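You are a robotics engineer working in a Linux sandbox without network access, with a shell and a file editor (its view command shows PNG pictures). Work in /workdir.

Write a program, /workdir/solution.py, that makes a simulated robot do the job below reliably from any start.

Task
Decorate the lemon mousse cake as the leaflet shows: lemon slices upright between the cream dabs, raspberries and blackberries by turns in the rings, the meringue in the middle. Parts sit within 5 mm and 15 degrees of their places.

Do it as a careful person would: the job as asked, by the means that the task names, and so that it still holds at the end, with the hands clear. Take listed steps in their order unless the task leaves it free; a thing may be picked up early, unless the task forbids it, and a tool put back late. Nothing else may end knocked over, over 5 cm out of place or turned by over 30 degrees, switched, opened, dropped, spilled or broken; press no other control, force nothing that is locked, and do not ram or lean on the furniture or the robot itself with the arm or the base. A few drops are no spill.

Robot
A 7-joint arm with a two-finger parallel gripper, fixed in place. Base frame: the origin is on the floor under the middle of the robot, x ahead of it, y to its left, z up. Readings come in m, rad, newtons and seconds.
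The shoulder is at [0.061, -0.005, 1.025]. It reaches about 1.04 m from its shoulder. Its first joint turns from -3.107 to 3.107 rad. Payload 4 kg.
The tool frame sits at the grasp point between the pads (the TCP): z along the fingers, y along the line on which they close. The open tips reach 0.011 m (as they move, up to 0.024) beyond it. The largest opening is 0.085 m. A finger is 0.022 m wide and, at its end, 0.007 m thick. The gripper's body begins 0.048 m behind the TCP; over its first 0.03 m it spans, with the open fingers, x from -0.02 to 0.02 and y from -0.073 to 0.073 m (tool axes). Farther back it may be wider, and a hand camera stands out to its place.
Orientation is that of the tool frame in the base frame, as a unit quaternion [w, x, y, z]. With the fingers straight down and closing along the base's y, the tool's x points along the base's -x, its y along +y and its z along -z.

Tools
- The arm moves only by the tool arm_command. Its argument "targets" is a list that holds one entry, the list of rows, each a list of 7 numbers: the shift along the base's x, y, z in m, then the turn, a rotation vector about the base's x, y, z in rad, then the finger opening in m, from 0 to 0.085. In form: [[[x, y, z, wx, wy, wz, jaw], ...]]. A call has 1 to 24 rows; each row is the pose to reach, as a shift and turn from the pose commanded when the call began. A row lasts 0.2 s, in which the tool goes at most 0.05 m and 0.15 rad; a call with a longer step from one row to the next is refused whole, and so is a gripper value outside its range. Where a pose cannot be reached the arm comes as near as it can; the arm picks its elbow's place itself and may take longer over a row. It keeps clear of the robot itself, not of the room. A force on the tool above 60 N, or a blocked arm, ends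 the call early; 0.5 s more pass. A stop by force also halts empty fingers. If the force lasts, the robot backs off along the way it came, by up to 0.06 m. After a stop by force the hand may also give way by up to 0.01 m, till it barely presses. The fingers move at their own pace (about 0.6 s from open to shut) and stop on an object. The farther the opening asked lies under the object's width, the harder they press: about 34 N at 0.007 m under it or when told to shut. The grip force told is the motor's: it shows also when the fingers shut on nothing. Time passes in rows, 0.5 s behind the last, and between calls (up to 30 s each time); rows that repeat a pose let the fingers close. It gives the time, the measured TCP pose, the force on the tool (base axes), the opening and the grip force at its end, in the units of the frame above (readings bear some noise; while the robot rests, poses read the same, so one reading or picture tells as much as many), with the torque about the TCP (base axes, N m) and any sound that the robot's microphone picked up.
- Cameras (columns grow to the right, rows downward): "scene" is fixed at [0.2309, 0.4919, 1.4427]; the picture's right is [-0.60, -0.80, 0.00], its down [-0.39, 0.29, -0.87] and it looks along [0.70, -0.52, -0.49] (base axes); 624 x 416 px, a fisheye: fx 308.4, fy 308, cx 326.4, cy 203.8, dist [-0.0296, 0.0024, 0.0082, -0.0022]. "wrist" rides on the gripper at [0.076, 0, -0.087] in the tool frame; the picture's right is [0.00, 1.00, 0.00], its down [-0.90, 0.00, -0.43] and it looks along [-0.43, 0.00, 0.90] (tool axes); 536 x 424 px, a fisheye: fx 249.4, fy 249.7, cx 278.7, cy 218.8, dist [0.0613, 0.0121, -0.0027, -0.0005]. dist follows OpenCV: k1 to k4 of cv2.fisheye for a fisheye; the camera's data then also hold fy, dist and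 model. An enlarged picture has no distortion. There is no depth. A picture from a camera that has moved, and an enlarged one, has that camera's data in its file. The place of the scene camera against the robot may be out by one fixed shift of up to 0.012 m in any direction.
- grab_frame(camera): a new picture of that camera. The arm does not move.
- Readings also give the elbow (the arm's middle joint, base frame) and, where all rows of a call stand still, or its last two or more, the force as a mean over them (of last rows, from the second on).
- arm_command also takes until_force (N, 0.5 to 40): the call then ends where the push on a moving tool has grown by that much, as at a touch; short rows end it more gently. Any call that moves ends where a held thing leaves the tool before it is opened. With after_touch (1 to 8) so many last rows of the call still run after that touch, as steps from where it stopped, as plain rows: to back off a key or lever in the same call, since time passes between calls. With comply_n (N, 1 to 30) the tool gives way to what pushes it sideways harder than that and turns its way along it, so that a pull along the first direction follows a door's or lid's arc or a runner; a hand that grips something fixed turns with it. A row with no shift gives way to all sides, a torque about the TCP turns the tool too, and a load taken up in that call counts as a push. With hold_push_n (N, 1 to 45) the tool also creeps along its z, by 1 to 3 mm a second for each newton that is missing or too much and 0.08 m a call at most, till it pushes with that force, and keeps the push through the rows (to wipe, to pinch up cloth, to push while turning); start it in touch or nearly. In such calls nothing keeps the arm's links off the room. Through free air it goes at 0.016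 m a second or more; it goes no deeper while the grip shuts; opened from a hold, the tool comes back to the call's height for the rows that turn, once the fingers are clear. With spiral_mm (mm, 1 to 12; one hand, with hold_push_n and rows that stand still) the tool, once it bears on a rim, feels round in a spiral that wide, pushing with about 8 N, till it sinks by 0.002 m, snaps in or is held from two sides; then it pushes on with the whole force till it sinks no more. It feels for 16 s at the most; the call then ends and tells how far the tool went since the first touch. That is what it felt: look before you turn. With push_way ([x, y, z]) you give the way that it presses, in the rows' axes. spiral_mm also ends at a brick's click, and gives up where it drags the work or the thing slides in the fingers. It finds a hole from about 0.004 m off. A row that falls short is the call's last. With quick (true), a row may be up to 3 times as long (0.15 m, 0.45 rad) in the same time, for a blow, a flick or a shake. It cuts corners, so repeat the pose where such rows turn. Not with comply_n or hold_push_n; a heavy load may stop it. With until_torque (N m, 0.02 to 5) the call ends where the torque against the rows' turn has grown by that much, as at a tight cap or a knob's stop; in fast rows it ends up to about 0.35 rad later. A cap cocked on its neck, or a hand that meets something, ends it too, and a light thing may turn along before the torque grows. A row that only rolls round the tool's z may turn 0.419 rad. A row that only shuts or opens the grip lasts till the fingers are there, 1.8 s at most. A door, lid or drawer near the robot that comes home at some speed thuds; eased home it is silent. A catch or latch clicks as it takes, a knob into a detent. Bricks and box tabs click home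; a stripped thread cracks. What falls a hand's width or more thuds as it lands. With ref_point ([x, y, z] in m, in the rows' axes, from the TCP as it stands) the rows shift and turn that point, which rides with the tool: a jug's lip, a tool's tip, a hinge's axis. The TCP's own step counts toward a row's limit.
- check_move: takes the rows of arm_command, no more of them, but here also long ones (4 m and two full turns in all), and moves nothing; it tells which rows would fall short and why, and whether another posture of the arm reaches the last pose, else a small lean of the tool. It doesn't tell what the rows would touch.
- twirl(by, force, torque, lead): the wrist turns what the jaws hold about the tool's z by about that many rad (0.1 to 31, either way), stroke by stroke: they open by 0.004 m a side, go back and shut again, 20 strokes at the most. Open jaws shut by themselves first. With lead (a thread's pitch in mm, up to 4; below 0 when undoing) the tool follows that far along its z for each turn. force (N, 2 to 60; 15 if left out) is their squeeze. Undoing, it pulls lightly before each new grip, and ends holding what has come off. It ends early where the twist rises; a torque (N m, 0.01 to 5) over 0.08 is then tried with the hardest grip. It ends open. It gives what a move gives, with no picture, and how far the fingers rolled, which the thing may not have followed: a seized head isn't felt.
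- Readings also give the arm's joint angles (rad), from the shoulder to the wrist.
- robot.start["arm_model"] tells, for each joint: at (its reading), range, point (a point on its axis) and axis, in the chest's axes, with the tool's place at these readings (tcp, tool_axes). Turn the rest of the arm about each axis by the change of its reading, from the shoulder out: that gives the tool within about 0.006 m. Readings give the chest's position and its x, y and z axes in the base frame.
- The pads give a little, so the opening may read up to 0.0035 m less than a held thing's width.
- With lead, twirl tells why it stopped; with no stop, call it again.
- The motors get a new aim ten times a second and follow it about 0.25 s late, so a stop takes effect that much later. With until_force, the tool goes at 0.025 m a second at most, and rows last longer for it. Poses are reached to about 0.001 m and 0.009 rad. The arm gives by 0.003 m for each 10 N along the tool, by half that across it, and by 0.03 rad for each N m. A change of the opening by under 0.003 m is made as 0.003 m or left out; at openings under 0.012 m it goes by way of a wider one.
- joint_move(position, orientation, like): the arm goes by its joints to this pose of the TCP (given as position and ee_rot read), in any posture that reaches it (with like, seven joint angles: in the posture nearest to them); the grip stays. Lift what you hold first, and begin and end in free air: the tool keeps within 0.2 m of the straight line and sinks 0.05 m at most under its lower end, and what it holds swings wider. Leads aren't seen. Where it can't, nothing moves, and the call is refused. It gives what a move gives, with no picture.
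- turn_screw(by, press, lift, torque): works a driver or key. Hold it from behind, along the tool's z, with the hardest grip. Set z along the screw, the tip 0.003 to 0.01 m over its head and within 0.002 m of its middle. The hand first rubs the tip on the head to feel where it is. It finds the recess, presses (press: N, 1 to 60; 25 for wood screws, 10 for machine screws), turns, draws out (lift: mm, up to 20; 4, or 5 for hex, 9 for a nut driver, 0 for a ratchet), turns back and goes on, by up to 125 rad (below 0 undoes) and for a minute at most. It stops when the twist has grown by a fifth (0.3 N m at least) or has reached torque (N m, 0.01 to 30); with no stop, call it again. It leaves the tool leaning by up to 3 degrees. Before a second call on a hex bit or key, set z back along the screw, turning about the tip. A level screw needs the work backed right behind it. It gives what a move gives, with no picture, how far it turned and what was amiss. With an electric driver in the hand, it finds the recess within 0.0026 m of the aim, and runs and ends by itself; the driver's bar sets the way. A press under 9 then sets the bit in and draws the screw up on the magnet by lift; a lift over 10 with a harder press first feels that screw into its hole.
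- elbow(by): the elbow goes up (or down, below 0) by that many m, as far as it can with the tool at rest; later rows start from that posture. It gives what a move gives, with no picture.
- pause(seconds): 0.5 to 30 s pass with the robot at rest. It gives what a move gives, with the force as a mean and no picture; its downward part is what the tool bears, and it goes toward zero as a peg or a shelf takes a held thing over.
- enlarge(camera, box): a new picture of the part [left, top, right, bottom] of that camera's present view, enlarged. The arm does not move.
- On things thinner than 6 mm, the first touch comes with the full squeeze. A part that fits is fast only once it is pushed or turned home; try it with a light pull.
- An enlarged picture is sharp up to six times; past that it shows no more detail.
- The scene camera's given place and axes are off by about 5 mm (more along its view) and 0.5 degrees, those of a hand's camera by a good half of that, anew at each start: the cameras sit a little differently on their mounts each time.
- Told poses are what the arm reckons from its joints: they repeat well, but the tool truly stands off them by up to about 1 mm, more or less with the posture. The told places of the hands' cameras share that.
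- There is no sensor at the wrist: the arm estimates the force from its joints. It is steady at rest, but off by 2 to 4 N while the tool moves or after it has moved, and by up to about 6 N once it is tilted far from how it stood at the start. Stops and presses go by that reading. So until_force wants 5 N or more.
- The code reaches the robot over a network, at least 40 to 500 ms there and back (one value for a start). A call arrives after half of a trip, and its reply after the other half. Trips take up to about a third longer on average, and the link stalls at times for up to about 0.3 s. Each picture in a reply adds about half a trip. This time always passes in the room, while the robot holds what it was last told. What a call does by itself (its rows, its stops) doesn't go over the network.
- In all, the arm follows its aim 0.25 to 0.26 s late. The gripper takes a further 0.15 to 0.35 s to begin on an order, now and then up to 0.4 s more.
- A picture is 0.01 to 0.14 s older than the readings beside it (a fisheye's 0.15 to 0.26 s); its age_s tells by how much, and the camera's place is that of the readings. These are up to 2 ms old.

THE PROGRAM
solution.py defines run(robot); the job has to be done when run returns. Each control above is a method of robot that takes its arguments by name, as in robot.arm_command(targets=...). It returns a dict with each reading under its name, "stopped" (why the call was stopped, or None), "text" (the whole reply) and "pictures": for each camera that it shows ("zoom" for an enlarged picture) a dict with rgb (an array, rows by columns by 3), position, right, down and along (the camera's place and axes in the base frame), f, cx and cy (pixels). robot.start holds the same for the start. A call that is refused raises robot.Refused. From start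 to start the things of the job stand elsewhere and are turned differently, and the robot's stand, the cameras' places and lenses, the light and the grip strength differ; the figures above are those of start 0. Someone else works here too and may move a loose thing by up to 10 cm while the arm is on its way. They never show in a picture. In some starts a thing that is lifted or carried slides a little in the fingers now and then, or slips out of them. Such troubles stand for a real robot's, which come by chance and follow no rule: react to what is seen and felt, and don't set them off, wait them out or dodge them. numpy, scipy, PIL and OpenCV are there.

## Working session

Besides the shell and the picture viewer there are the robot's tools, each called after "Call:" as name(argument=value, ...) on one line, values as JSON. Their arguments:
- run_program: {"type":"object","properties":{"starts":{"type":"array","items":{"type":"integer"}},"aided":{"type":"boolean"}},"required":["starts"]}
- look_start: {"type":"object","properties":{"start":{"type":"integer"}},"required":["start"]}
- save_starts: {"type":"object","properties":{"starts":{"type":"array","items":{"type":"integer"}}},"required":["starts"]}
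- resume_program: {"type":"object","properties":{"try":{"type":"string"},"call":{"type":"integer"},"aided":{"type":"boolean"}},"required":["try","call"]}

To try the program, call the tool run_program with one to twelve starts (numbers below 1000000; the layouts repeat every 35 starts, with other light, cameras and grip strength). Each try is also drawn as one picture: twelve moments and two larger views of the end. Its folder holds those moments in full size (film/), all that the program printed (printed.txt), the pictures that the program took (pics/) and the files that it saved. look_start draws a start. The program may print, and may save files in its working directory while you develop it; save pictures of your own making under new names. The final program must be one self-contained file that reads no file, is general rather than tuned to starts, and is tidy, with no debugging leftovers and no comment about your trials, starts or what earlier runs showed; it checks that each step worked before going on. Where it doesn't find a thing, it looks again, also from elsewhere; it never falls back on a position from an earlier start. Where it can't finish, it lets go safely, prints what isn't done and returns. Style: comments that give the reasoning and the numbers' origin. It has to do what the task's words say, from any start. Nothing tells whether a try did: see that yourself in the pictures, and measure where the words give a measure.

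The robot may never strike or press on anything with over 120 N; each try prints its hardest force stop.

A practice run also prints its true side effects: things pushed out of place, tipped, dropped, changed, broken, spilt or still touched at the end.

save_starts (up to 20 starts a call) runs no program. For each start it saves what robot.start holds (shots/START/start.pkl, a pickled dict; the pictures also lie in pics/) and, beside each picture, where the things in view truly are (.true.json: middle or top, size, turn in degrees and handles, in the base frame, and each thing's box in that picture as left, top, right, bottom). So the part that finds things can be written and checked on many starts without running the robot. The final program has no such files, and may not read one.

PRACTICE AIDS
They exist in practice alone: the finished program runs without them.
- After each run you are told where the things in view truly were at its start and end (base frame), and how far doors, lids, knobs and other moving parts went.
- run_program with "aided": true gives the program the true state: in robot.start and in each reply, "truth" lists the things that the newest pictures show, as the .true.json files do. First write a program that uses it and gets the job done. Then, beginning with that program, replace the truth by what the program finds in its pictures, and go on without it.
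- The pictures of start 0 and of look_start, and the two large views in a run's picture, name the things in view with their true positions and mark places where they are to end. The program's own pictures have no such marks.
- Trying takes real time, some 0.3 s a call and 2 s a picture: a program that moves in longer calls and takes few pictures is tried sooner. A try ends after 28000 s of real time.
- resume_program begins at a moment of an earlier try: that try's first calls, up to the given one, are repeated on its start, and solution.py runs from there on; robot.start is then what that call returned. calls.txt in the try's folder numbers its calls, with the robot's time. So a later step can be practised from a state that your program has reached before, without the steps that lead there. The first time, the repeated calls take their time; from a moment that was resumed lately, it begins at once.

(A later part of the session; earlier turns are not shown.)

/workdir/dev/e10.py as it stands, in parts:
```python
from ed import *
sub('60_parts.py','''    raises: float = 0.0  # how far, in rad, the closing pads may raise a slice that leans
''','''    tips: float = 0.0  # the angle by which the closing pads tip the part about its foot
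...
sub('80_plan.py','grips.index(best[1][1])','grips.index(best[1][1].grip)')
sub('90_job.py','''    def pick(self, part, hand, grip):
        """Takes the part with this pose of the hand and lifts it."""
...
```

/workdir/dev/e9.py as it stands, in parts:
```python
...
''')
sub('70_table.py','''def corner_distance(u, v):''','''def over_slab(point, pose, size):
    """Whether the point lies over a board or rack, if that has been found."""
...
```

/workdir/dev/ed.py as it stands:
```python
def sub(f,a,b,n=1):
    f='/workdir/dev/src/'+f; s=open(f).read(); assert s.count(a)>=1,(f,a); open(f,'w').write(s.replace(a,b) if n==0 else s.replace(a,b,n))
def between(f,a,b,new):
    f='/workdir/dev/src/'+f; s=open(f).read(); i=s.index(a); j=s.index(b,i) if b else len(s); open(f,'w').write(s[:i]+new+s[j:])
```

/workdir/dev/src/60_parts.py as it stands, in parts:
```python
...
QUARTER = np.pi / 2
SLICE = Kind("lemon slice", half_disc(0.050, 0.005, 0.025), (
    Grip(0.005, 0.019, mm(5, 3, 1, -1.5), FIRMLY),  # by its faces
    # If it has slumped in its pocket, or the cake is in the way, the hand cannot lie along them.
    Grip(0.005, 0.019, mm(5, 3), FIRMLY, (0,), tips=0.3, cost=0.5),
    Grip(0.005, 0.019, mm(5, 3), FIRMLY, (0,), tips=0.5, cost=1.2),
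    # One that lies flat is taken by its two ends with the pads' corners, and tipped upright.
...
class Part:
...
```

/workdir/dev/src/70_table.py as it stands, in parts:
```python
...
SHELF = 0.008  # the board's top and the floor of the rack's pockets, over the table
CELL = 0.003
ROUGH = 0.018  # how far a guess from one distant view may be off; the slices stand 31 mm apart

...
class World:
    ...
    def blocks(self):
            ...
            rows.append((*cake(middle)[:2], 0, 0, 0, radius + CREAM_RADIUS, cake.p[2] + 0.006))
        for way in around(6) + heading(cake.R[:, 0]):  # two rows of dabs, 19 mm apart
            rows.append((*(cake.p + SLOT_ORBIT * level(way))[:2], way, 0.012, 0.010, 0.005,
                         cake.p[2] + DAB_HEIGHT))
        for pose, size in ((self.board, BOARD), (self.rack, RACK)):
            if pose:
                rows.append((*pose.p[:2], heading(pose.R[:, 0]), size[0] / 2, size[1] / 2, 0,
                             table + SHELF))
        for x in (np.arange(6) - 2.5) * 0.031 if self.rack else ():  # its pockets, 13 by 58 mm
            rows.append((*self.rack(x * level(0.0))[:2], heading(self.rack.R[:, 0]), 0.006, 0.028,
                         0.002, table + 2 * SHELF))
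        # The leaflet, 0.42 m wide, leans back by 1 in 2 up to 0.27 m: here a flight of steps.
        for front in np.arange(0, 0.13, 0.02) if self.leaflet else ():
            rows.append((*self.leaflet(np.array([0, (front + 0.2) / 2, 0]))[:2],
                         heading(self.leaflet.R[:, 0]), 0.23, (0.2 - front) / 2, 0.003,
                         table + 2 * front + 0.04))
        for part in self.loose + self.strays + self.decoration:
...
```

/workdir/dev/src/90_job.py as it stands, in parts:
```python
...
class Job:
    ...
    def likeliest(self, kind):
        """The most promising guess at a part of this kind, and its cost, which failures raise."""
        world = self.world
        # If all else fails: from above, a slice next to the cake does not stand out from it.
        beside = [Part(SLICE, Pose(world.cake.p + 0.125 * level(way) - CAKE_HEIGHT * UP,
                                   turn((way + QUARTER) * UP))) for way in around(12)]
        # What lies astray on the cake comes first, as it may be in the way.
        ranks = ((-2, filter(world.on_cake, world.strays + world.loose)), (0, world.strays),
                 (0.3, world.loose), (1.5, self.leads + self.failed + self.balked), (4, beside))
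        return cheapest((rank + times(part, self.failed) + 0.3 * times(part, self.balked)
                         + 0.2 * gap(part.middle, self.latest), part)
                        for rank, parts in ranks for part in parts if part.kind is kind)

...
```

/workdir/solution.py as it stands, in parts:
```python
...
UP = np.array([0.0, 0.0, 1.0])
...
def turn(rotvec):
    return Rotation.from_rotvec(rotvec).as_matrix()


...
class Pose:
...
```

View /workdir/dev/a.png

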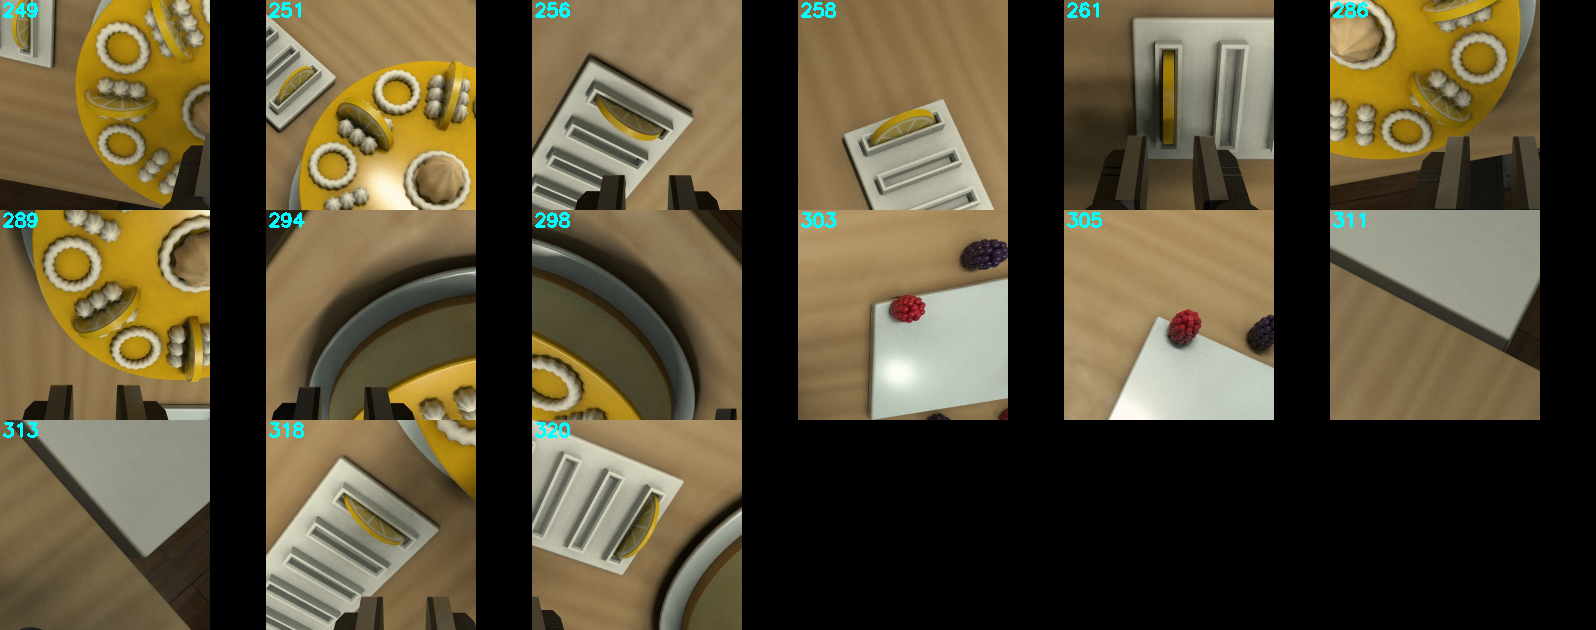

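```bash
cd /workdir/dev; cat > e12.py <<'E'
from ed import *
sub('60_parts.py',"    # If it has slumped in its pocket, or the cake is in the way, the hand cannot lie along them.\n","    # The same with a tip, for one that has slumped in its pocket or stands close to the cake.\n")
sub('90_job.py','''        # If all else fails: from above, a slice next to the cake does not stand out from it.
''','''        # If all else fails: from above, a slice may show edge-on in the rack, where two close
        # looks cover all pockets, and next to the cake it does not stand out.
        pockets = [Part(SLICE, world.rack * Pose(np.array([x, 0, SHELF]), turn(QUARTER * UP)))
                   for x in POCKETS[1::3] if world.rack]
''')
sub('90_job.py','''                 (0.3, world.loose), (1.5, self.leads + self.failed + self.balked), (4, beside))
''','''                 (0.3, world.loose), (1.5, self.leads + self.failed + self.balked),
                 (2.5, pockets), (4, beside))
''')
sub('70_table.py','''CELL = 0.003
''','''POCKETS = (np.arange(6) - 2.5) * 0.031  # their places along the rack
CELL = 0.003
''')
sub('70_table.py','for x in (np.arange(6) - 2.5) * 0.031 if self.rack','for x in POCKETS if self.rack')
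E
./py e12.py; ./final.sh && python lint.py; sed -n '/def likeliest/,/def choose/p' ../solution.py
```

```text
2203 lines; over 100: []
undefined set()
single use ['__call__', '__mul__']
attr never read set()
[]
    def likeliest(self, kind):
        """The most promising guess at a part of this kind, and its cost, which failures raise."""
        world = self.world
        # If all else fails: from above, a slice may show edge-on in the rack, where two close
        # looks cover all pockets, and next to the cake it does not stand out.
        pockets = [Part(SLICE, world.rack * Pose(np.array([x, 0, SHELF]), turn(QUARTER * UP)))
                   for x in POCKETS[1::3] if world.rack]
        beside = [Part(SLICE, Pose(world.cake.p + 0.125 * level(way) - CAKE_HEIGHT * UP,
                                   turn((way + QUARTER) * UP))) for way in around(12)]
        # What lies astray on the cake comes first, as it may be in the way.
        ranks = ((-2, filter(world.on_cake, world.strays + world.loose)), (0, world.strays),
                 (0.3, world.loose), (1.5, self.leads + self.failed + self.balked),
                 (2.5, pockets), (4, beside))
        return cheapest((rank + times(part, self.failed) + 0.3 * times(part, self.balked)
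                         + 0.2 * gap(part.middle, self.latest), part)
                        for rank, parts in ranks for part in parts if part.kind is kind)

    def choose(self, kind):
```

```bash
cd /workdir/dev; ./py - <<'E'
from ed import *
sub('90_job.py','(2.5, pockets), (4, beside))','(4, pockets + beside))')
E
grep -c "pockets + beside" src/90_job.py; ./final.sh && python lint.py | head -2; cp -r src src_048
```

```text
1
2203 lines; over 100: []
undefined set()
```

Call:
run_program(starts=[140010,140025])

```text
start 140010: the program ran to its end; ended at 879 s after 556 calls; force stops 0; side effects: none; picture: runs/048_start140010/film.png
truly, at the start (base frame, m): lemon mousse cake middle [0.413, 0.457, 0.784], turned -43.0 degrees; lemon slice middle [0.251, 0.552, 0.76], turned -135.0 degrees; lemon slice middle [0.229, 0.574, 0.76], turned -135.0 degrees; lemon slice middle [0.208, 0.596, 0.76], turned -135.0 degrees; lemon slice middle [0.186, 0.618, 0.76], turned -135.0 degrees; lemon slice middle [0.164, 0.64, 0.76], turned -135.0 degrees; lemon slice middle [0.142, 0.661, 0.76], turned -135.0 degrees; raspberry middle [0.659, 0.128, 0.75], turned 45.0 degrees; blackberry middle [0.612, 0.302, 0.753], turned 49.0 degrees; raspberry middle [0.643, 0.268, 0.751], turned -23.0 degrees; blackberry middle [0.502, 0.224, 0.76], turned -141.0 degrees; raspberry middle [0.553, 0.283, 0.758], turned -179.0 degrees; blackberry middle [0.709, 0.201, 0.753], turned 85.0 degrees; toasted meringue middle [0.625, 0.205, 0.764], turned 140.0 degrees; china berry board middle [0.575, 0.215, 0.744], turned -40.0 degrees
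truly, at the end (base frame, m): lemon mousse cake middle [0.413, 0.457, 0.784], turned -43.0 degrees; lemon slice middle [0.429, 0.522, 0.83], turned -103.0 degrees; lemon slice middle [0.478, 0.477, 0.83], turned -163.0 degrees; lemon slice middle [0.364, 0.503, 0.83], turned -43.0 degrees; lemon slice middle [0.462, 0.412, 0.83], turned 137.0 degrees; lemon slice middle [0.398, 0.392, 0.83], turned -103.0 degrees; lemon slice middle [0.349, 0.438, 0.83], turned -163.0 degrees; raspberry middle [0.361, 0.402, 0.829], turned -25.0 degrees; blackberry middle [0.34, 0.474, 0.831], turned 95.0 degrees; raspberry middle [0.487, 0.44, 0.829], turned 22.0 degrees; blackberry middle [0.436, 0.385, 0.831], turned -153.0 degrees; raspberry middle [0.392, 0.53, 0.829], turned 166.0 degrees; blackberry middle [0.465, 0.513, 0.831], turned 148.0 degrees; toasted meringue middle [0.413, 0.459, 0.834], turned 171.0 degrees
Looking again: a move ended early: stopped in row 4: the held thing left the tool; the commanded pose is now the measured one

start 140025: the program ran to its end; ended at 998 s after 636 calls; force stops 0; side effects: none; picture: runs/048_start140025/film.png
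truly, at the start (base frame, m): lemon mousse cake middle [0.544, 0.251, 0.784], turned -48.0 degrees; lemon slice middle [0.385, 0.33, 0.76], turned -145.0 degrees; lemon slice middle [0.368, 0.356, 0.76], turned -145.0 degrees; lemon slice middle [0.35, 0.381, 0.76], turned -145.0 degrees; lemon slice middle [0.333, 0.407, 0.76], turned -145.0 degrees; lemon slice middle [0.315, 0.432, 0.76], turned -145.0 degrees; lemon slice middle [0.297, 0.458, 0.76], turned -145.0 degrees; raspberry middle [0.824, -0.059, 0.749], turned 49.0 degrees; blackberry middle [0.703, 0.031, 0.761], turned 85.0 degrees; raspberry middle [0.723, -0.025, 0.759], turned 177.0 degrees; blackberry middle [0.587, 0.034, 0.753], turned -140.0 degrees; raspberry middle [0.902, -0.013, 0.751], turned 130.0 degrees; blackberry middle [0.654, -0.016, 0.753], turned -133.0 degrees; toasted meringue middle [0.769, -0.002, 0.764], turned 135.0 degrees
truly, at the end (base frame, m): lemon mousse cake middle [0.544, 0.251, 0.784], turned -48.0 degrees; lemon slice middle [0.609, 0.264, 0.83], turned -168.0 degrees; lemon slice middle [0.564, 0.315, 0.83], turned -109.0 degrees; lemon slice middle [0.589, 0.201, 0.83], turned 132.0 degrees; lemon slice middle [0.499, 0.301, 0.83], turned 132.0 degrees; lemon slice middle [0.522, 0.188, 0.83], turned -108.0 degrees; lemon slice middle [0.478, 0.238, 0.83], turned -168.0 degrees; raspberry middle [0.487, 0.201, 0.829], turned 164.0 degrees; blackberry middle [0.56, 0.176, 0.831], turned 96.0 degrees; raspberry middle [0.529, 0.326, 0.829], turned -155.0 degrees; blackberry middle [0.471, 0.274, 0.831], turned -127.0 degrees; raspberry middle [0.615, 0.228, 0.829], turned -159.0 degrees; blackberry middle [0.6, 0.301, 0.831], turned -166.0 degrees; toasted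 meringue middle [0.544, 0.251, 0.834], turned 162.0 degrees; fruit slice rack middle [0.342, 0.394, 0.748], turned -55.0 degrees
Looking again: a move ended early: stopped in row 4: the held thing left the tool; the commanded pose is now the measured one
Looking again: the raspberry cannot be got at
Looking again: the raspberry has been moved
Looking again: the raspberry is not where it was
```

Call:
run_program(starts=[175002,175007,175012,175013,175014,175020,175024,175026,175029,175031,175032,175034])

```text
start 175002: the program ran to its end; ended at 951 s after 643 calls; force stops 0; side effects: none; picture: runs/049_start175002/film.png
truly, at the start (base frame, m): lemon mousse cake middle [0.54, 0.275, 0.784], turned 32.0 degrees; lemon slice middle [0.403, 0.417, 0.76], turned -142.0 degrees; lemon slice middle [0.384, 0.442, 0.76], turned -142.0 degrees; lemon slice middle [0.365, 0.466, 0.76], turned -142.0 degrees; lemon slice middle [0.346, 0.491, 0.76], turned -142.0 degrees; lemon slice middle [0.327, 0.515, 0.76], turned -142.0 degrees; lemon slice middle [0.308, 0.54, 0.76], turned -142.0 degrees; raspberry middle [0.713, 0.11, 0.759], turned -176.0 degrees; blackberry middle [0.774, 0.143, 0.75], turned 138.0 degrees; raspberry middle [0.741, 0.171, 0.75], turned 135.0 degrees; blackberry middle [0.599, 0.095, 0.753], turned -43.0 degrees; raspberry middle [0.68, 0.145, 0.759], turned -150.0 degrees; blackberry middle [0.636, 0.062, 0.753], turned -166.0 degrees; toasted meringue middle [0.769, 0.069, 0.764], turned 135.0 degrees
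truly, at the end (base frame, m): lemon mousse cake middle [0.54, 0.275, 0.784], turned 32.0 degrees; lemon slice middle [0.596, 0.31, 0.83], turned -148.0 degrees; lemon slice middle [0.599, 0.243, 0.83], turned 152.0 degrees; lemon slice middle [0.537, 0.342, 0.83], turned -88.0 degrees; lemon slice middle [0.542, 0.208, 0.83], turned -89.0 degrees; lemon slice middle [0.48, 0.306, 0.83], turned 151.0 degrees; lemon slice middle [0.482, 0.239, 0.83], turned -148.0 degrees; raspberry middle [0.58, 0.211, 0.829], turned -159.0 degrees; blackberry middle [0.504, 0.208, 0.831], turned 139.0 degrees; raspberry middle [0.463, 0.272, 0.829], turned 96.0 degrees; blackberry middle [0.498, 0.339, 0.831], turned -25.0 degrees; raspberry middle [0.576, 0.342, 0.829], turned -134.0 degrees; blackberry middle [0.615, 0.278, 0.831], turned 180.0 degrees; toasted meringue middle [0.54, 0.275, 0.834], turned 167.0 degrees
truly, parts that move: cream bakery box right side turns from 90 (shut) to 0 (open) degrees: 0 at the start, 0 to 0 on the way, 0 at the end

start 175007: the program ran to its end; ended at 890 s after 616 calls; force stops 0; side effects: none; picture: runs/049_start175007/film.png
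truly, at the start (base frame, m): lemon mousse cake middle [0.514, 0.18, 0.784], turned -35.0 degrees; lemon slice middle [0.393, 0.34, 0.76], turned -135.0 degrees; lemon slice middle [0.371, 0.362, 0.76], turned -135.0 degrees; lemon slice middle [0.349, 0.384, 0.76], turned -135.0 degrees; lemon slice middle [0.327, 0.406, 0.76], turned -135.0 degrees; lemon slice middle [0.305, 0.427, 0.76], turned -135.0 degrees; lemon slice middle [0.283, 0.449, 0.76], turned -135.0 degrees; raspberry middle [0.69, -0.01, 0.759], turned -60.0 degrees; blackberry middle [0.653, 0.069, 0.761], turned 14.0 degrees; raspberry middle [0.693, -0.068, 0.751], turned -91.0 degrees; blackberry middle [0.666, 0.14, 0.75], turned -132.0 degrees; raspberry middle [0.835, -0.037, 0.75], turned 48.0 degrees; blackberry middle [0.734, 0.098, 0.753], turned -48.0 degrees; toasted meringue middle [0.769, -0.002, 0.764], turned 135.0 degrees; china berry board middle [0.72, 0.013, 0.744], turned -45.0 degrees
truly, at the end (base frame, m): lemon mousse cake middle [0.514, 0.18, 0.784], turned -35.0 degrees; lemon slice middle [0.575, 0.208, 0.83], turned -156.0 degrees; lemon slice middle [0.569, 0.141, 0.83], turned 145.0 degrees; lemon slice middle [0.52, 0.246, 0.83], turned -96.0 degrees; lemon slice middle [0.507, 0.112, 0.83], turned -95.0 degrees; lemon slice middle [0.46, 0.219, 0.83], turned 145.0 degrees; lemon slice middle [0.453, 0.152, 0.83], turned -156.0 degrees; raspberry middle [0.558, 0.242, 0.829], turned -34.0 degrees; blackberry middle [0.59, 0.173, 0.831], turned 38.0 degrees; raspberry middle [0.546, 0.111, 0.829], turned -112.0 degrees; blackberry middle [0.481, 0.248, 0.831], turned 13.0 degrees; raspberry middle [0.438, 0.187, 0.829], turned 57.0 degrees; blackberry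 middle [0.47, 0.118, 0.831], turned -129.0 degrees; toasted meringue middle [0.515, 0.18, 0.834], turned 159.0 degrees

start 175012: the program ran to its end; ended at 846 s after 529 calls; force stops 0; side effects: none; picture: runs/049_start175012/film.png
truly, at the start (base frame, m): lemon mousse cake middle [0.524, 0.327, 0.784], turned -47.0 degrees; lemon slice middle [0.392, 0.481, 0.76], turned -128.0 degrees; lemon slice middle [0.368, 0.5, 0.76], turned -128.0 degrees; lemon slice middle [0.343, 0.519, 0.76], turned -128.0 degrees; lemon slice middle [0.319, 0.538, 0.76], turned -128.0 degrees; lemon slice middle [0.294, 0.557, 0.76], turned -128.0 degrees; lemon slice middle [0.27, 0.576, 0.76], turned -128.0 degrees; blackberry middle [0.736, 0.033, 0.753], turned -127.0 degrees; raspberry middle [0.797, 0.05, 0.75], turned 39.0 degrees; blackberry middle [0.692, 0.146, 0.761], turned -169.0 degrees; raspberry middle [0.662, 0.1, 0.751], turned 79.0 degrees; blackberry middle [0.716, 0.256, 0.76], turned 19.0 degrees; toasted meringue middle [0.784, 0.135, 0.764], turned 131.0 degrees
truly, at the end (base frame, m): lemon mousse cake middle [0.574, 0.377, 0.784], turned -46.0 degrees; lemon slice middle [0.64, 0.393, 0.83], turned -166.0 degrees; lemon slice middle [0.594, 0.442, 0.83], turned -106.0 degrees; lemon slice middle [0.621, 0.329, 0.83], turned 134.0 degrees; lemon slice middle [0.528, 0.426, 0.83], turned 133.0 degrees; lemon slice middle [0.555, 0.313, 0.83], turned -106.0 degrees; lemon slice middle [0.509, 0.362, 0.83], turned -166.0 degrees; raspberry middle [0.647, 0.356, 0.829], turned -93.0 degrees; blackberry middle [0.63, 0.43, 0.831], turned -129.0 degrees; raspberry middle [0.52, 0.325, 0.829], turned 92.0 degrees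; blackberry middle [0.592, 0.303, 0.831], turned -172.0 degrees; raspberry middle [0.556, 0.451, 0.829], turned 77.0 degrees; blackberry middle [0.501, 0.399, 0.831], turned 78.0 degrees; toasted meringue middle [0.574, 0.377, 0.834], turned 159.0 degrees
Looking again: the cake has been moved

start 175013: the program ran to its end; ended at 1054 s after 566 calls; force stops 0; side effects: none; picture: runs/049_start175013/film.png
truly, at the start (base frame, m): lemon mousse cake middle [0.53, 0.381, 0.784], turned -40.0 degrees; lemon slice middle [0.42, 0.508, 0.76], turned -136.0 degrees; lemon slice middle [0.398, 0.53, 0.76], turned -136.0 degrees; lemon slice middle [0.377, 0.552, 0.76], turned -136.0 degrees; lemon slice middle [0.355, 0.575, 0.76], turned -136.0 degrees; lemon slice middle [0.334, 0.597, 0.76], turned -136.0 degrees; lemon slice middle [0.312, 0.619, 0.76], turned -136.0 degrees; raspberry middle [0.727, 0.105, 0.751], turned -51.0 degrees; blackberry middle [0.795, 0.257, 0.753], turned 55.0 degrees; raspberry middle [0.737, 0.277, 0.758], turned 25.0 degrees; blackberry middle [0.835, 0.141, 0.76], turned -13.0 degrees; raspberry middle [0.769, 0.148, 0.758], turned 108.0 degrees; blackberry middle [0.682, 0.159, 0.753], turned -122.0 degrees; toasted meringue middle [0.804, 0.175, 0.764], turned 135.0 degrees
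truly, at the end (base frame, m): lemon mousse cake middle [0.53, 0.381, 0.784], turned -40.0 degrees; lemon slice middle [0.594, 0.404, 0.83], turned -160.0 degrees; lemon slice middle [0.542, 0.447, 0.83], turned -101.0 degrees; lemon slice middle [0.581, 0.338, 0.83], turned 139.0 degrees; lemon slice middle [0.468, 0.359, 0.83], turned -161.0 degrees; lemon slice middle [0.479, 0.425, 0.83], turned 139.0 degrees; lemon slice middle [0.518, 0.315, 0.83], turned -101.0 degrees; raspberry middle [0.481, 0.323, 0.829], turned -61.0 degrees; blackberry middle [0.556, 0.31, 0.831], turned 31.0 degrees; raspberry middle [0.606, 0.367, 0.829], turned 76.0 degrees; blackberry middle [0.455, 0.395, 0.831], turned 65.0 degrees; raspberry middle [0.504, 0.453, 0.829], turned 127.0 degrees; blackberry middle [0.58, 0.439, 0.831], turned -149.0 degrees; toasted meringue middle [0.531, 0.381, 0.834], turned 169.0 degrees
Looking again: a move ended early: stopped in row 4: the held thing left the tool; the commanded pose is now the measured one
Looking again: a move ended early: stopped in row 5: the held thing left the tool; the commanded pose is now the measured one

start 175014: the program ran to its end; ended at 1076 s after 728 calls; force stops 0; side effects: none; picture: runs/049_start175014/film.png
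truly, at the start (base frame, m): lemon mousse cake middle [0.494, 0.382, 0.784], turned -62.0 degrees; lemon slice middle [0.387, 0.543, 0.76], turned -131.0 degrees; lemon slice middle [0.364, 0.563, 0.76], turned -131.0 degrees; lemon slice middle [0.34, 0.584, 0.76], turned -131.0 degrees; lemon slice middle [0.317, 0.604, 0.76], turned -131.0 degrees; lemon slice middle [0.294, 0.625, 0.76], turned -131.0 degrees; lemon slice middle [0.27, 0.645, 0.76], turned -131.0 degrees; raspberry middle [0.663, 0.239, 0.759], turned -159.0 degrees; blackberry middle [0.772, 0.093, 0.75], turned -133.0 degrees; raspberry middle [0.669, 0.099, 0.751], turned -141.0 degrees; blackberry middle [0.598, 0.177, 0.753], turned -161.0 degrees; raspberry middle [0.805, 0.133, 0.75], turned 47.0 degrees; blackberry middle [0.675, 0.337, 0.75], turned 122.0 degrees; toasted meringue middle [0.751, 0.177, 0.764], turned 137.0 degrees
truly, at the end (base frame, m): lemon mousse cake middle [0.494, 0.382, 0.784], turned -62.0 degrees; lemon slice middle [0.529, 0.439, 0.83], turned -122.0 degrees; lemon slice middle [0.561, 0.379, 0.83], turned 177.0 degrees; lemon slice middle [0.458, 0.325, 0.83], turned -122.0 degrees; lemon slice middle [0.462, 0.441, 0.83], turned -63.0 degrees; lemon slice middle [0.524, 0.323, 0.83], turned -62.0 degrees; lemon slice middle [0.426, 0.384, 0.83], turned 178.0 degrees; raspberry middle [0.496, 0.458, 0.829], turned -115.0 degrees; blackberry middle [0.561, 0.418, 0.831], turned 91.0 degrees; raspberry middle [0.558, 0.342, 0.829], turned -98.0 degrees; blackberry middle [0.429, 0.422, 0.831], turned -134.0 degrees; raspberry middle [0.426, 0.347, 0.829], turned -162.0 degrees; blackberry middle [0.491, 0.306, 0.831], turned 93.0 degrees; toasted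 meringue middle [0.494, 0.382, 0.834], turned 166.0 degrees
Looking again: a move ended early: stopped in row 4: the held thing left the tool; the commanded pose is now the measured one
Looking again: a move ended early: stopped in row 4: the held thing left the tool; the commanded pose is now the measured one

start 175020: the program ran to its end; ended at 861 s after 554 calls; force stops 0; side effects: none; picture: runs/049_start175020/film.png
truly, at the start (base frame, m): lemon mousse cake middle [0.541, 0.342, 0.784], turned -47.0 degrees; lemon slice middle [0.393, 0.41, 0.76], turned -135.0 degrees; lemon slice middle [0.371, 0.432, 0.76], turned -135.0 degrees; lemon slice middle [0.349, 0.454, 0.76], turned -135.0 degrees; lemon slice middle [0.327, 0.476, 0.76], turned -135.0 degrees; lemon slice middle [0.305, 0.498, 0.76], turned -135.0 degrees; lemon slice middle [0.283, 0.52, 0.76], turned -135.0 degrees; raspberry middle [0.75, 0.165, 0.751], turned 143.0 degrees; raspberry middle [0.614, 0.129, 0.751], turned -115.0 degrees; blackberry middle [0.807, 0.104, 0.753], turned 36.0 degrees; raspberry middle [0.66, 0.035, 0.751], turned -122.0 degrees; blackberry middle [0.684, 0.11, 0.76], turned 93.0 degrees; toasted meringue middle [0.769, 0.069, 0.764], turned 135.0 degrees; fruit slice rack middle [0.338, 0.465, 0.748], turned -45.0 degrees
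truly, at the end (base frame, m): lemon mousse cake middle [0.541, 0.342, 0.784], turned -47.0 degrees; lemon slice middle [0.606, 0.357, 0.83], turned -167.0 degrees; lemon slice middle [0.56, 0.406, 0.83], turned -107.0 degrees; lemon slice middle [0.476, 0.326, 0.83], turned -167.0 degrees; lemon slice middle [0.587, 0.292, 0.83], turned 133.0 degrees; lemon slice middle [0.496, 0.391, 0.83], turned 133.0 degrees; lemon slice middle [0.521, 0.277, 0.83], turned -107.0 degrees; raspberry middle [0.485, 0.29, 0.829], turned 126.0 degrees; blackberry middle [0.468, 0.364, 0.831], turned 120.0 degrees; raspberry middle [0.613, 0.319, 0.829], turned -12.0 degrees; blackberry middle [0.597, 0.394, 0.831], turned -12.0 degrees; raspberry middle [0.524, 0.416, 0.829], turned -138.0 degrees; blackberry middle [0.558, 0.267, 0.831], turned 92.0 degrees; toasted meringue middle [0.541, 0.341, 0.834], turned 178.0 degrees; fruit slice rack middle [0.339, 0.464, 0.748], turned -45.0 degrees
Looking again: the meringue has been moved
Looking again: a move ended early: stopped in row 3: the held thing left the tool; the commanded pose is now the measured one

start 175024: the program ran to its end; ended at 875 s after 561 calls; force stops 0; side effects: none; picture: runs/049_start175024/film.png
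truly, at the start (base frame, m): lemon mousse cake middle [0.483, 0.242, 0.784], turned -58.0 degrees; lemon slice middle [0.371, 0.387, 0.76], turned -137.0 degrees; lemon slice middle [0.35, 0.41, 0.76], turned -137.0 degrees; lemon slice middle [0.329, 0.432, 0.76], turned -137.0 degrees; lemon slice middle [0.308, 0.455, 0.76], turned -137.0 degrees; lemon slice middle [0.287, 0.477, 0.76], turned -137.0 degrees; lemon slice middle [0.265, 0.5, 0.76], turned -137.0 degrees; raspberry middle [0.753, 0.09, 0.751], turned 126.0 degrees; blackberry middle [0.555, 0.073, 0.753], turned -140.0 degrees; raspberry middle [0.623, 0.005, 0.75], turned -40.0 degrees; blackberry middle [0.612, 0.104, 0.761], turned -82.0 degrees; raspberry middle [0.734, -0.072, 0.75], turned -137.0 degrees; blackberry middle [0.798, 0.035, 0.753], turned -125.0 degrees; toasted meringue middle [0.733, 0.033, 0.764], turned 135.0 degrees; fruit slice rack middle [0.318, 0.444, 0.748], turned -47.0 degrees
truly, at the end (base frame, m): lemon mousse cake middle [0.483, 0.242, 0.784], turned -58.0 degrees; lemon slice middle [0.55, 0.244, 0.83], turned -178.0 degrees; lemon slice middle [0.515, 0.302, 0.83], turned -118.0 degrees; lemon slice middle [0.519, 0.185, 0.83], turned 122.0 degrees; lemon slice middle [0.448, 0.299, 0.83], turned -58.0 degrees; lemon slice middle [0.452, 0.183, 0.83], turned -118.0 degrees; lemon slice middle [0.415, 0.24, 0.83], turned -179.0 degrees; raspberry middle [0.481, 0.318, 0.829], turned 98.0 degrees; blackberry middle [0.415, 0.277, 0.831], turned -92.0 degrees; raspberry middle [0.55, 0.206, 0.829], turned 112.0 degrees; blackberry middle [0.486, 0.165, 0.831], turned -96.0 degrees; raspberry middle [0.419, 0.202, 0.829], turned 110.0 degrees; blackberry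 middle [0.549, 0.283, 0.831], turned 178.0 degrees; toasted meringue middle [0.484, 0.242, 0.834], turned 167.0 degrees

start 175026: the program ran to its end; ended at 867 s after 613 calls; force stops 0; side effects: none; picture: runs/049_start175026/film.png
truly, at the start (base frame, m): lemon mousse cake middle [0.54, 0.357, 0.784], turned -44.0 degrees; lemon slice middle [0.352, 0.44, 0.76], turned -133.0 degrees; lemon slice middle [0.329, 0.461, 0.76], turned -133.0 degrees; lemon slice middle [0.307, 0.482, 0.76], turned -133.0 degrees; lemon slice middle [0.284, 0.503, 0.76], turned -133.0 degrees; lemon slice middle [0.261, 0.524, 0.76], turned -133.0 degrees; lemon slice middle [0.238, 0.545, 0.76], turned -133.0 degrees; raspberry middle [0.607, 0.162, 0.759], turned -2.0 degrees; blackberry middle [0.737, 0.194, 0.75], turned 133.0 degrees; blackberry middle [0.688, 0.135, 0.761], turned 33.0 degrees; blackberry middle [0.656, 0.24, 0.753], turned 96.0 degrees; toasted meringue middle [0.743, 0.109, 0.764], turned 134.0 degrees; fruit slice rack middle [0.295, 0.493, 0.748], turned -43.0 degrees
truly, at the end (base frame, m): lemon mousse cake middle [0.54, 0.357, 0.784], turned -44.0 degrees; lemon slice middle [0.605, 0.375, 0.83], turned -164.0 degrees; lemon slice middle [0.557, 0.421, 0.83], turned -104.0 degrees; lemon slice middle [0.589, 0.31, 0.83], turned 136.0 degrees; lemon slice middle [0.493, 0.403, 0.83], turned 136.0 degrees; lemon slice middle [0.524, 0.292, 0.83], turned -104.0 degrees; lemon slice middle [0.476, 0.339, 0.83], turned -164.0 degrees; raspberry middle [0.614, 0.338, 0.829], turned 59.0 degrees; blackberry middle [0.56, 0.283, 0.831], turned -176.0 degrees; raspberry middle [0.488, 0.303, 0.829], turned 117.0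 degrees; blackberry middle [0.594, 0.411, 0.831], turned 32.0 degrees; raspberry middle [0.52, 0.43, 0.829], turned -95.0 degrees; blackberry middle [0.467, 0.376, 0.831], turned -142.0 degrees; toasted meringue middle [0.541, 0.357, 0.834], turned 150.0 degrees; fruit slice rack middle [0.295, 0.492, 0.748], turned -43.0 degrees
truly, parts that move: cream bakery box right front ear turns from 90 (shut) to 0 (open) degrees: -0 at the start, -0 to -0 on the way, -0 at the end; cream bakery box right side turns from 90 (shut) to 0 (open) degrees: 0 at the start, 0 to 0 on the way, 0 at the end; cream bakery box back wall turns from 90 (shut) to 0 (open) degrees: -0 at the start, -0 to -0 on the way, -0 at the end; cream bakery box right back ear turns from 90 (shut) to 0 (open) degrees: 0 at the start, 0 to 0 on the way, 0 at the end; cream bakery box right lid wing turns from 90 (shut) to 0 (open) degrees: 0 at the start, 0 to 0 on the way, 0 at the end

start 175029: the program ran to its end; ended at 798 s after 557 calls; force stops 0; side effects: none; picture: runs/049_start175029/film.png
truly, at the start (base frame, m): lemon mousse cake middle [0.5, 0.313, 0.784], turned -49.0 degrees; lemon slice middle [0.353, 0.443, 0.76], turned -122.0 degrees; lemon slice middle [0.327, 0.46, 0.76], turned -122.0 degrees; lemon slice middle [0.301, 0.476, 0.76], turned -122.0 degrees; lemon slice middle [0.274, 0.493, 0.76], turned -122.0 degrees; lemon slice middle [0.248, 0.51, 0.76], turned -122.0 degrees; lemon slice middle [0.222, 0.526, 0.76], turned -122.0 degrees; raspberry middle [0.707, 0.201, 0.751], turned 57.0 degrees; blackberry middle [0.803, 0.1, 0.753], turned -20.0 degrees; raspberry middle [0.763, 0.146, 0.751], turned -130.0 degrees; blackberry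 middle [0.692, 0.157, 0.761], turned 170.0 degrees; toasted meringue middle [0.724, 0.089, 0.764], turned 136.0 degrees; fruit slice rack middle [0.287, 0.485, 0.748], turned -32.0 degrees
truly, at the end (base frame, m): lemon mousse cake middle [0.5, 0.313, 0.784], turned -49.0 degrees; lemon slice middle [0.566, 0.326, 0.83], turned -170.0 degrees; lemon slice middle [0.522, 0.375, 0.83], turned -109.0 degrees; lemon slice middle [0.544, 0.262, 0.83], turned 131.0 degrees; lemon slice middle [0.455, 0.363, 0.83], turned -49.0 degrees; lemon slice middle [0.478, 0.249, 0.83], turned -109.0 degrees; lemon slice middle [0.435, 0.301, 0.83], turned -169.0 degrees; raspberry middle [0.442, 0.263, 0.829], turned 52.0 degrees; blackberry middle [0.427, 0.338, 0.831], turned 37.0 degrees; raspberry middle [0.571, 0.288, 0.829], turned 127.0 degrees; blackberry middle [0.514, 0.238, 0.831], turned 29.0 degrees; raspberry middle [0.486, 0.387, 0.829], turned -120.0 degrees; blackberry middle [0.557, 0.363, 0.831], turned 165.0 degrees; toasted meringue middle [0.5, 0.313, 0.834], turned 163.0 degrees

start 175031: the program ran to its end; ended at 903 s after 571 calls; force stops 0; side effects: none; picture: runs/049_start175031/film.png
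truly, at the start (base frame, m): lemon mousse cake middle [0.597, 0.358, 0.784], turned -46.0 degrees; lemon slice middle [0.408, 0.419, 0.76], turned -129.0 degrees; lemon slice middle [0.384, 0.438, 0.76], turned -129.0 degrees; lemon slice middle [0.36, 0.458, 0.76], turned -129.0 degrees; lemon slice middle [0.336, 0.478, 0.76], turned -129.0 degrees; lemon slice middle [0.312, 0.497, 0.76], turned -129.0 degrees; raspberry middle [0.623, 0.139, 0.751], turned -50.0 degrees; blackberry middle [0.733, 0.031, 0.753], turned 118.0 degrees; raspberry middle [0.751, 0.193, 0.759], turned -139.0 degrees; blackberry middle [0.872, 0.049, 0.75], turned 57.0 degrees; raspberry middle [0.669, 0.092, 0.751], turned 161.0 degrees; blackberry middle [0.668, 0.191, 0.753], turned 108.0 degrees; toasted meringue middle [0.825, 0.118, 0.764], turned 145.0 degrees; china berry board middle [0.774, 0.124, 0.744], turned -35.0 degrees
truly, at the end (base frame, m): lemon mousse cake middle [0.597, 0.358, 0.784], turned -46.0 degrees; lemon slice middle [0.662, 0.374, 0.83], turned -167.0 degrees; lemon slice middle [0.615, 0.422, 0.83], turned -106.0 degrees; lemon slice middle [0.643, 0.31, 0.83], turned 134.0 degrees; lemon slice middle [0.55, 0.407, 0.83], turned 134.0 degrees; lemon slice middle [0.578, 0.294, 0.83], turned -106.0 degrees; lemon slice middle [0.532, 0.343, 0.83], turned -166.0 degrees; raspberry middle [0.67, 0.337, 0.829], turned -51.0 degrees; blackberry middle [0.615, 0.285, 0.831], turned 133.0 degrees; raspberry middle [0.542, 0.306, 0.829], turned -126.0 degrees; blackberry middle [0.524, 0.38, 0.831], turned -21.0 degrees; raspberry middle [0.579, 0.432, 0.829], turned 160.0 degrees; blackberry middle [0.652, 0.41, 0.831], turned 106.0 degrees; toasted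 meringue middle [0.598, 0.358, 0.834], turned 157.0 degrees; fruit slice rack middle [0.349, 0.467, 0.748], turned -39.0 degrees

start 175032: the program ran to its end; ended at 821 s after 569 calls; force stops 0; side effects: none; picture: runs/049_start175032/film.png
truly, at the start (base frame, m): lemon mousse cake middle [0.574, 0.401, 0.784], turned -36.0 degrees; lemon slice middle [0.463, 0.556, 0.76], turned -117.0 degrees; lemon slice middle [0.435, 0.57, 0.76], turned -117.0 degrees; lemon slice middle [0.407, 0.584, 0.76], turned -117.0 degrees; lemon slice middle [0.38, 0.598, 0.76], turned -117.0 degrees; lemon slice middle [0.352, 0.613, 0.76], turned -117.0 degrees; lemon slice middle [0.325, 0.627, 0.76], turned -117.0 degrees; raspberry middle [0.88, 0.141, 0.749], turned -87.0 degrees; blackberry middle [0.649, 0.238, 0.753], turned 17.0 degrees; raspberry middle [0.663, 0.182, 0.751], turned -162.0 degrees; blackberry middle [0.745, 0.187, 0.761], turned -131.0 degrees; raspberry middle [0.769, 0.238, 0.759], turned 102.0 degrees; blackberry middle [0.762, 0.131, 0.761], turned 32.0 degrees; toasted meringue middle [0.806, 0.18, 0.764], turned 140.0 degrees; china berry board middle [0.756, 0.19, 0.744], turned -40.0 degrees
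truly, at the end (base frame, m): lemon mousse cake middle [0.574, 0.401, 0.784], turned -36.0 degrees; lemon slice middle [0.635, 0.429, 0.83], turned -155.0 degrees; lemon slice middle [0.581, 0.468, 0.83], turned -96.0 degrees; lemon slice middle [0.629, 0.362, 0.83], turned 144.0 degrees; lemon slice middle [0.52, 0.44, 0.83], turned 144.0 degrees; lemon slice middle [0.567, 0.335, 0.83], turned -96.0 degrees; lemon slice middle [0.513, 0.374, 0.83], turned -156.0 degrees; raspberry middle [0.529, 0.339, 0.829], turned 139.0 degrees; blackberry middle [0.498, 0.408, 0.831], turned 146.0 degrees; raspberry middle [0.65, 0.394, 0.829], turned -169.0 degrees; blackberry middle [0.605, 0.332, 0.831], turned -122.0 degrees; raspberry middle [0.543, 0.471, 0.829], turned 126.0 degrees; blackberry middle [0.618, 0.463, 0.831], turned 26.0 degrees; toasted meringue middle [0.574, 0.401, 0.834], turned 163.0 degrees

start 175034: the program ran to its end; ended at 929 s after 565 calls; force stops 0; side effects: none; picture: runs/049_start175034/film.png
truly, at the start (base frame, m): lemon mousse cake middle [0.534, 0.339, 0.784], turned -39.0 degrees; lemon slice middle [0.339, 0.424, 0.76], turned -135.0 degrees; lemon slice middle [0.317, 0.446, 0.76], turned -135.0 degrees; lemon slice middle [0.296, 0.468, 0.76], turned -135.0 degrees; lemon slice middle [0.274, 0.49, 0.76], turned -135.0 degrees; lemon slice middle [0.252, 0.512, 0.76], turned -135.0 degrees; lemon slice middle [0.23, 0.534, 0.76], turned -135.0 degrees; raspberry middle [0.608, 0.083, 0.751], turned 92.0 degrees; blackberry middle [0.803, 0.096, 0.753], turned -10.0 degrees; raspberry middle [0.703, 0.223, 0.749], turned -26.0 degrees; blackberry middle [0.701, 0.159, 0.76], turned 162.0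 degrees; raspberry middle [0.692, 0.0, 0.751], turned -61.0 degrees; blackberry middle [0.655, 0.039, 0.753], turned 127.0 degrees; toasted meringue middle [0.733, 0.104, 0.764], turned 135.0 degrees; china berry board middle [0.684, 0.119, 0.744], turned -45.0 degrees
truly, at the end (base frame, m): lemon mousse cake middle [0.534, 0.339, 0.784], turned -39.0 degrees; lemon slice middle [0.597, 0.363, 0.83], turned -160.0 degrees; lemon slice middle [0.544, 0.405, 0.83], turned -99.0 degrees; lemon slice middle [0.585, 0.296, 0.83], turned 140.0 degrees; lemon slice middle [0.482, 0.382, 0.83], turned 141.0 degrees; lemon slice middle [0.523, 0.273, 0.83], turned -99.0 degrees; lemon slice middle [0.471, 0.316, 0.83], turned -159.0 degrees; raspberry middle [0.508, 0.411, 0.829], turned 82.0 degrees; blackberry middle [0.458, 0.352, 0.831], turned -35.0 degrees; raspberry middle [0.609, 0.327, 0.829], turned 60.0 degrees; blackberry middle [0.56, 0.268, 0.831], turned 167.0 degrees; raspberry middle [0.485, 0.28, 0.829], turned -71.0 degrees; blackberry middle [0.582, 0.398, 0.831], turned 119.0 degrees; toasted meringue middle [0.534, 0.34, 0.834], turned 156.0 degrees
```

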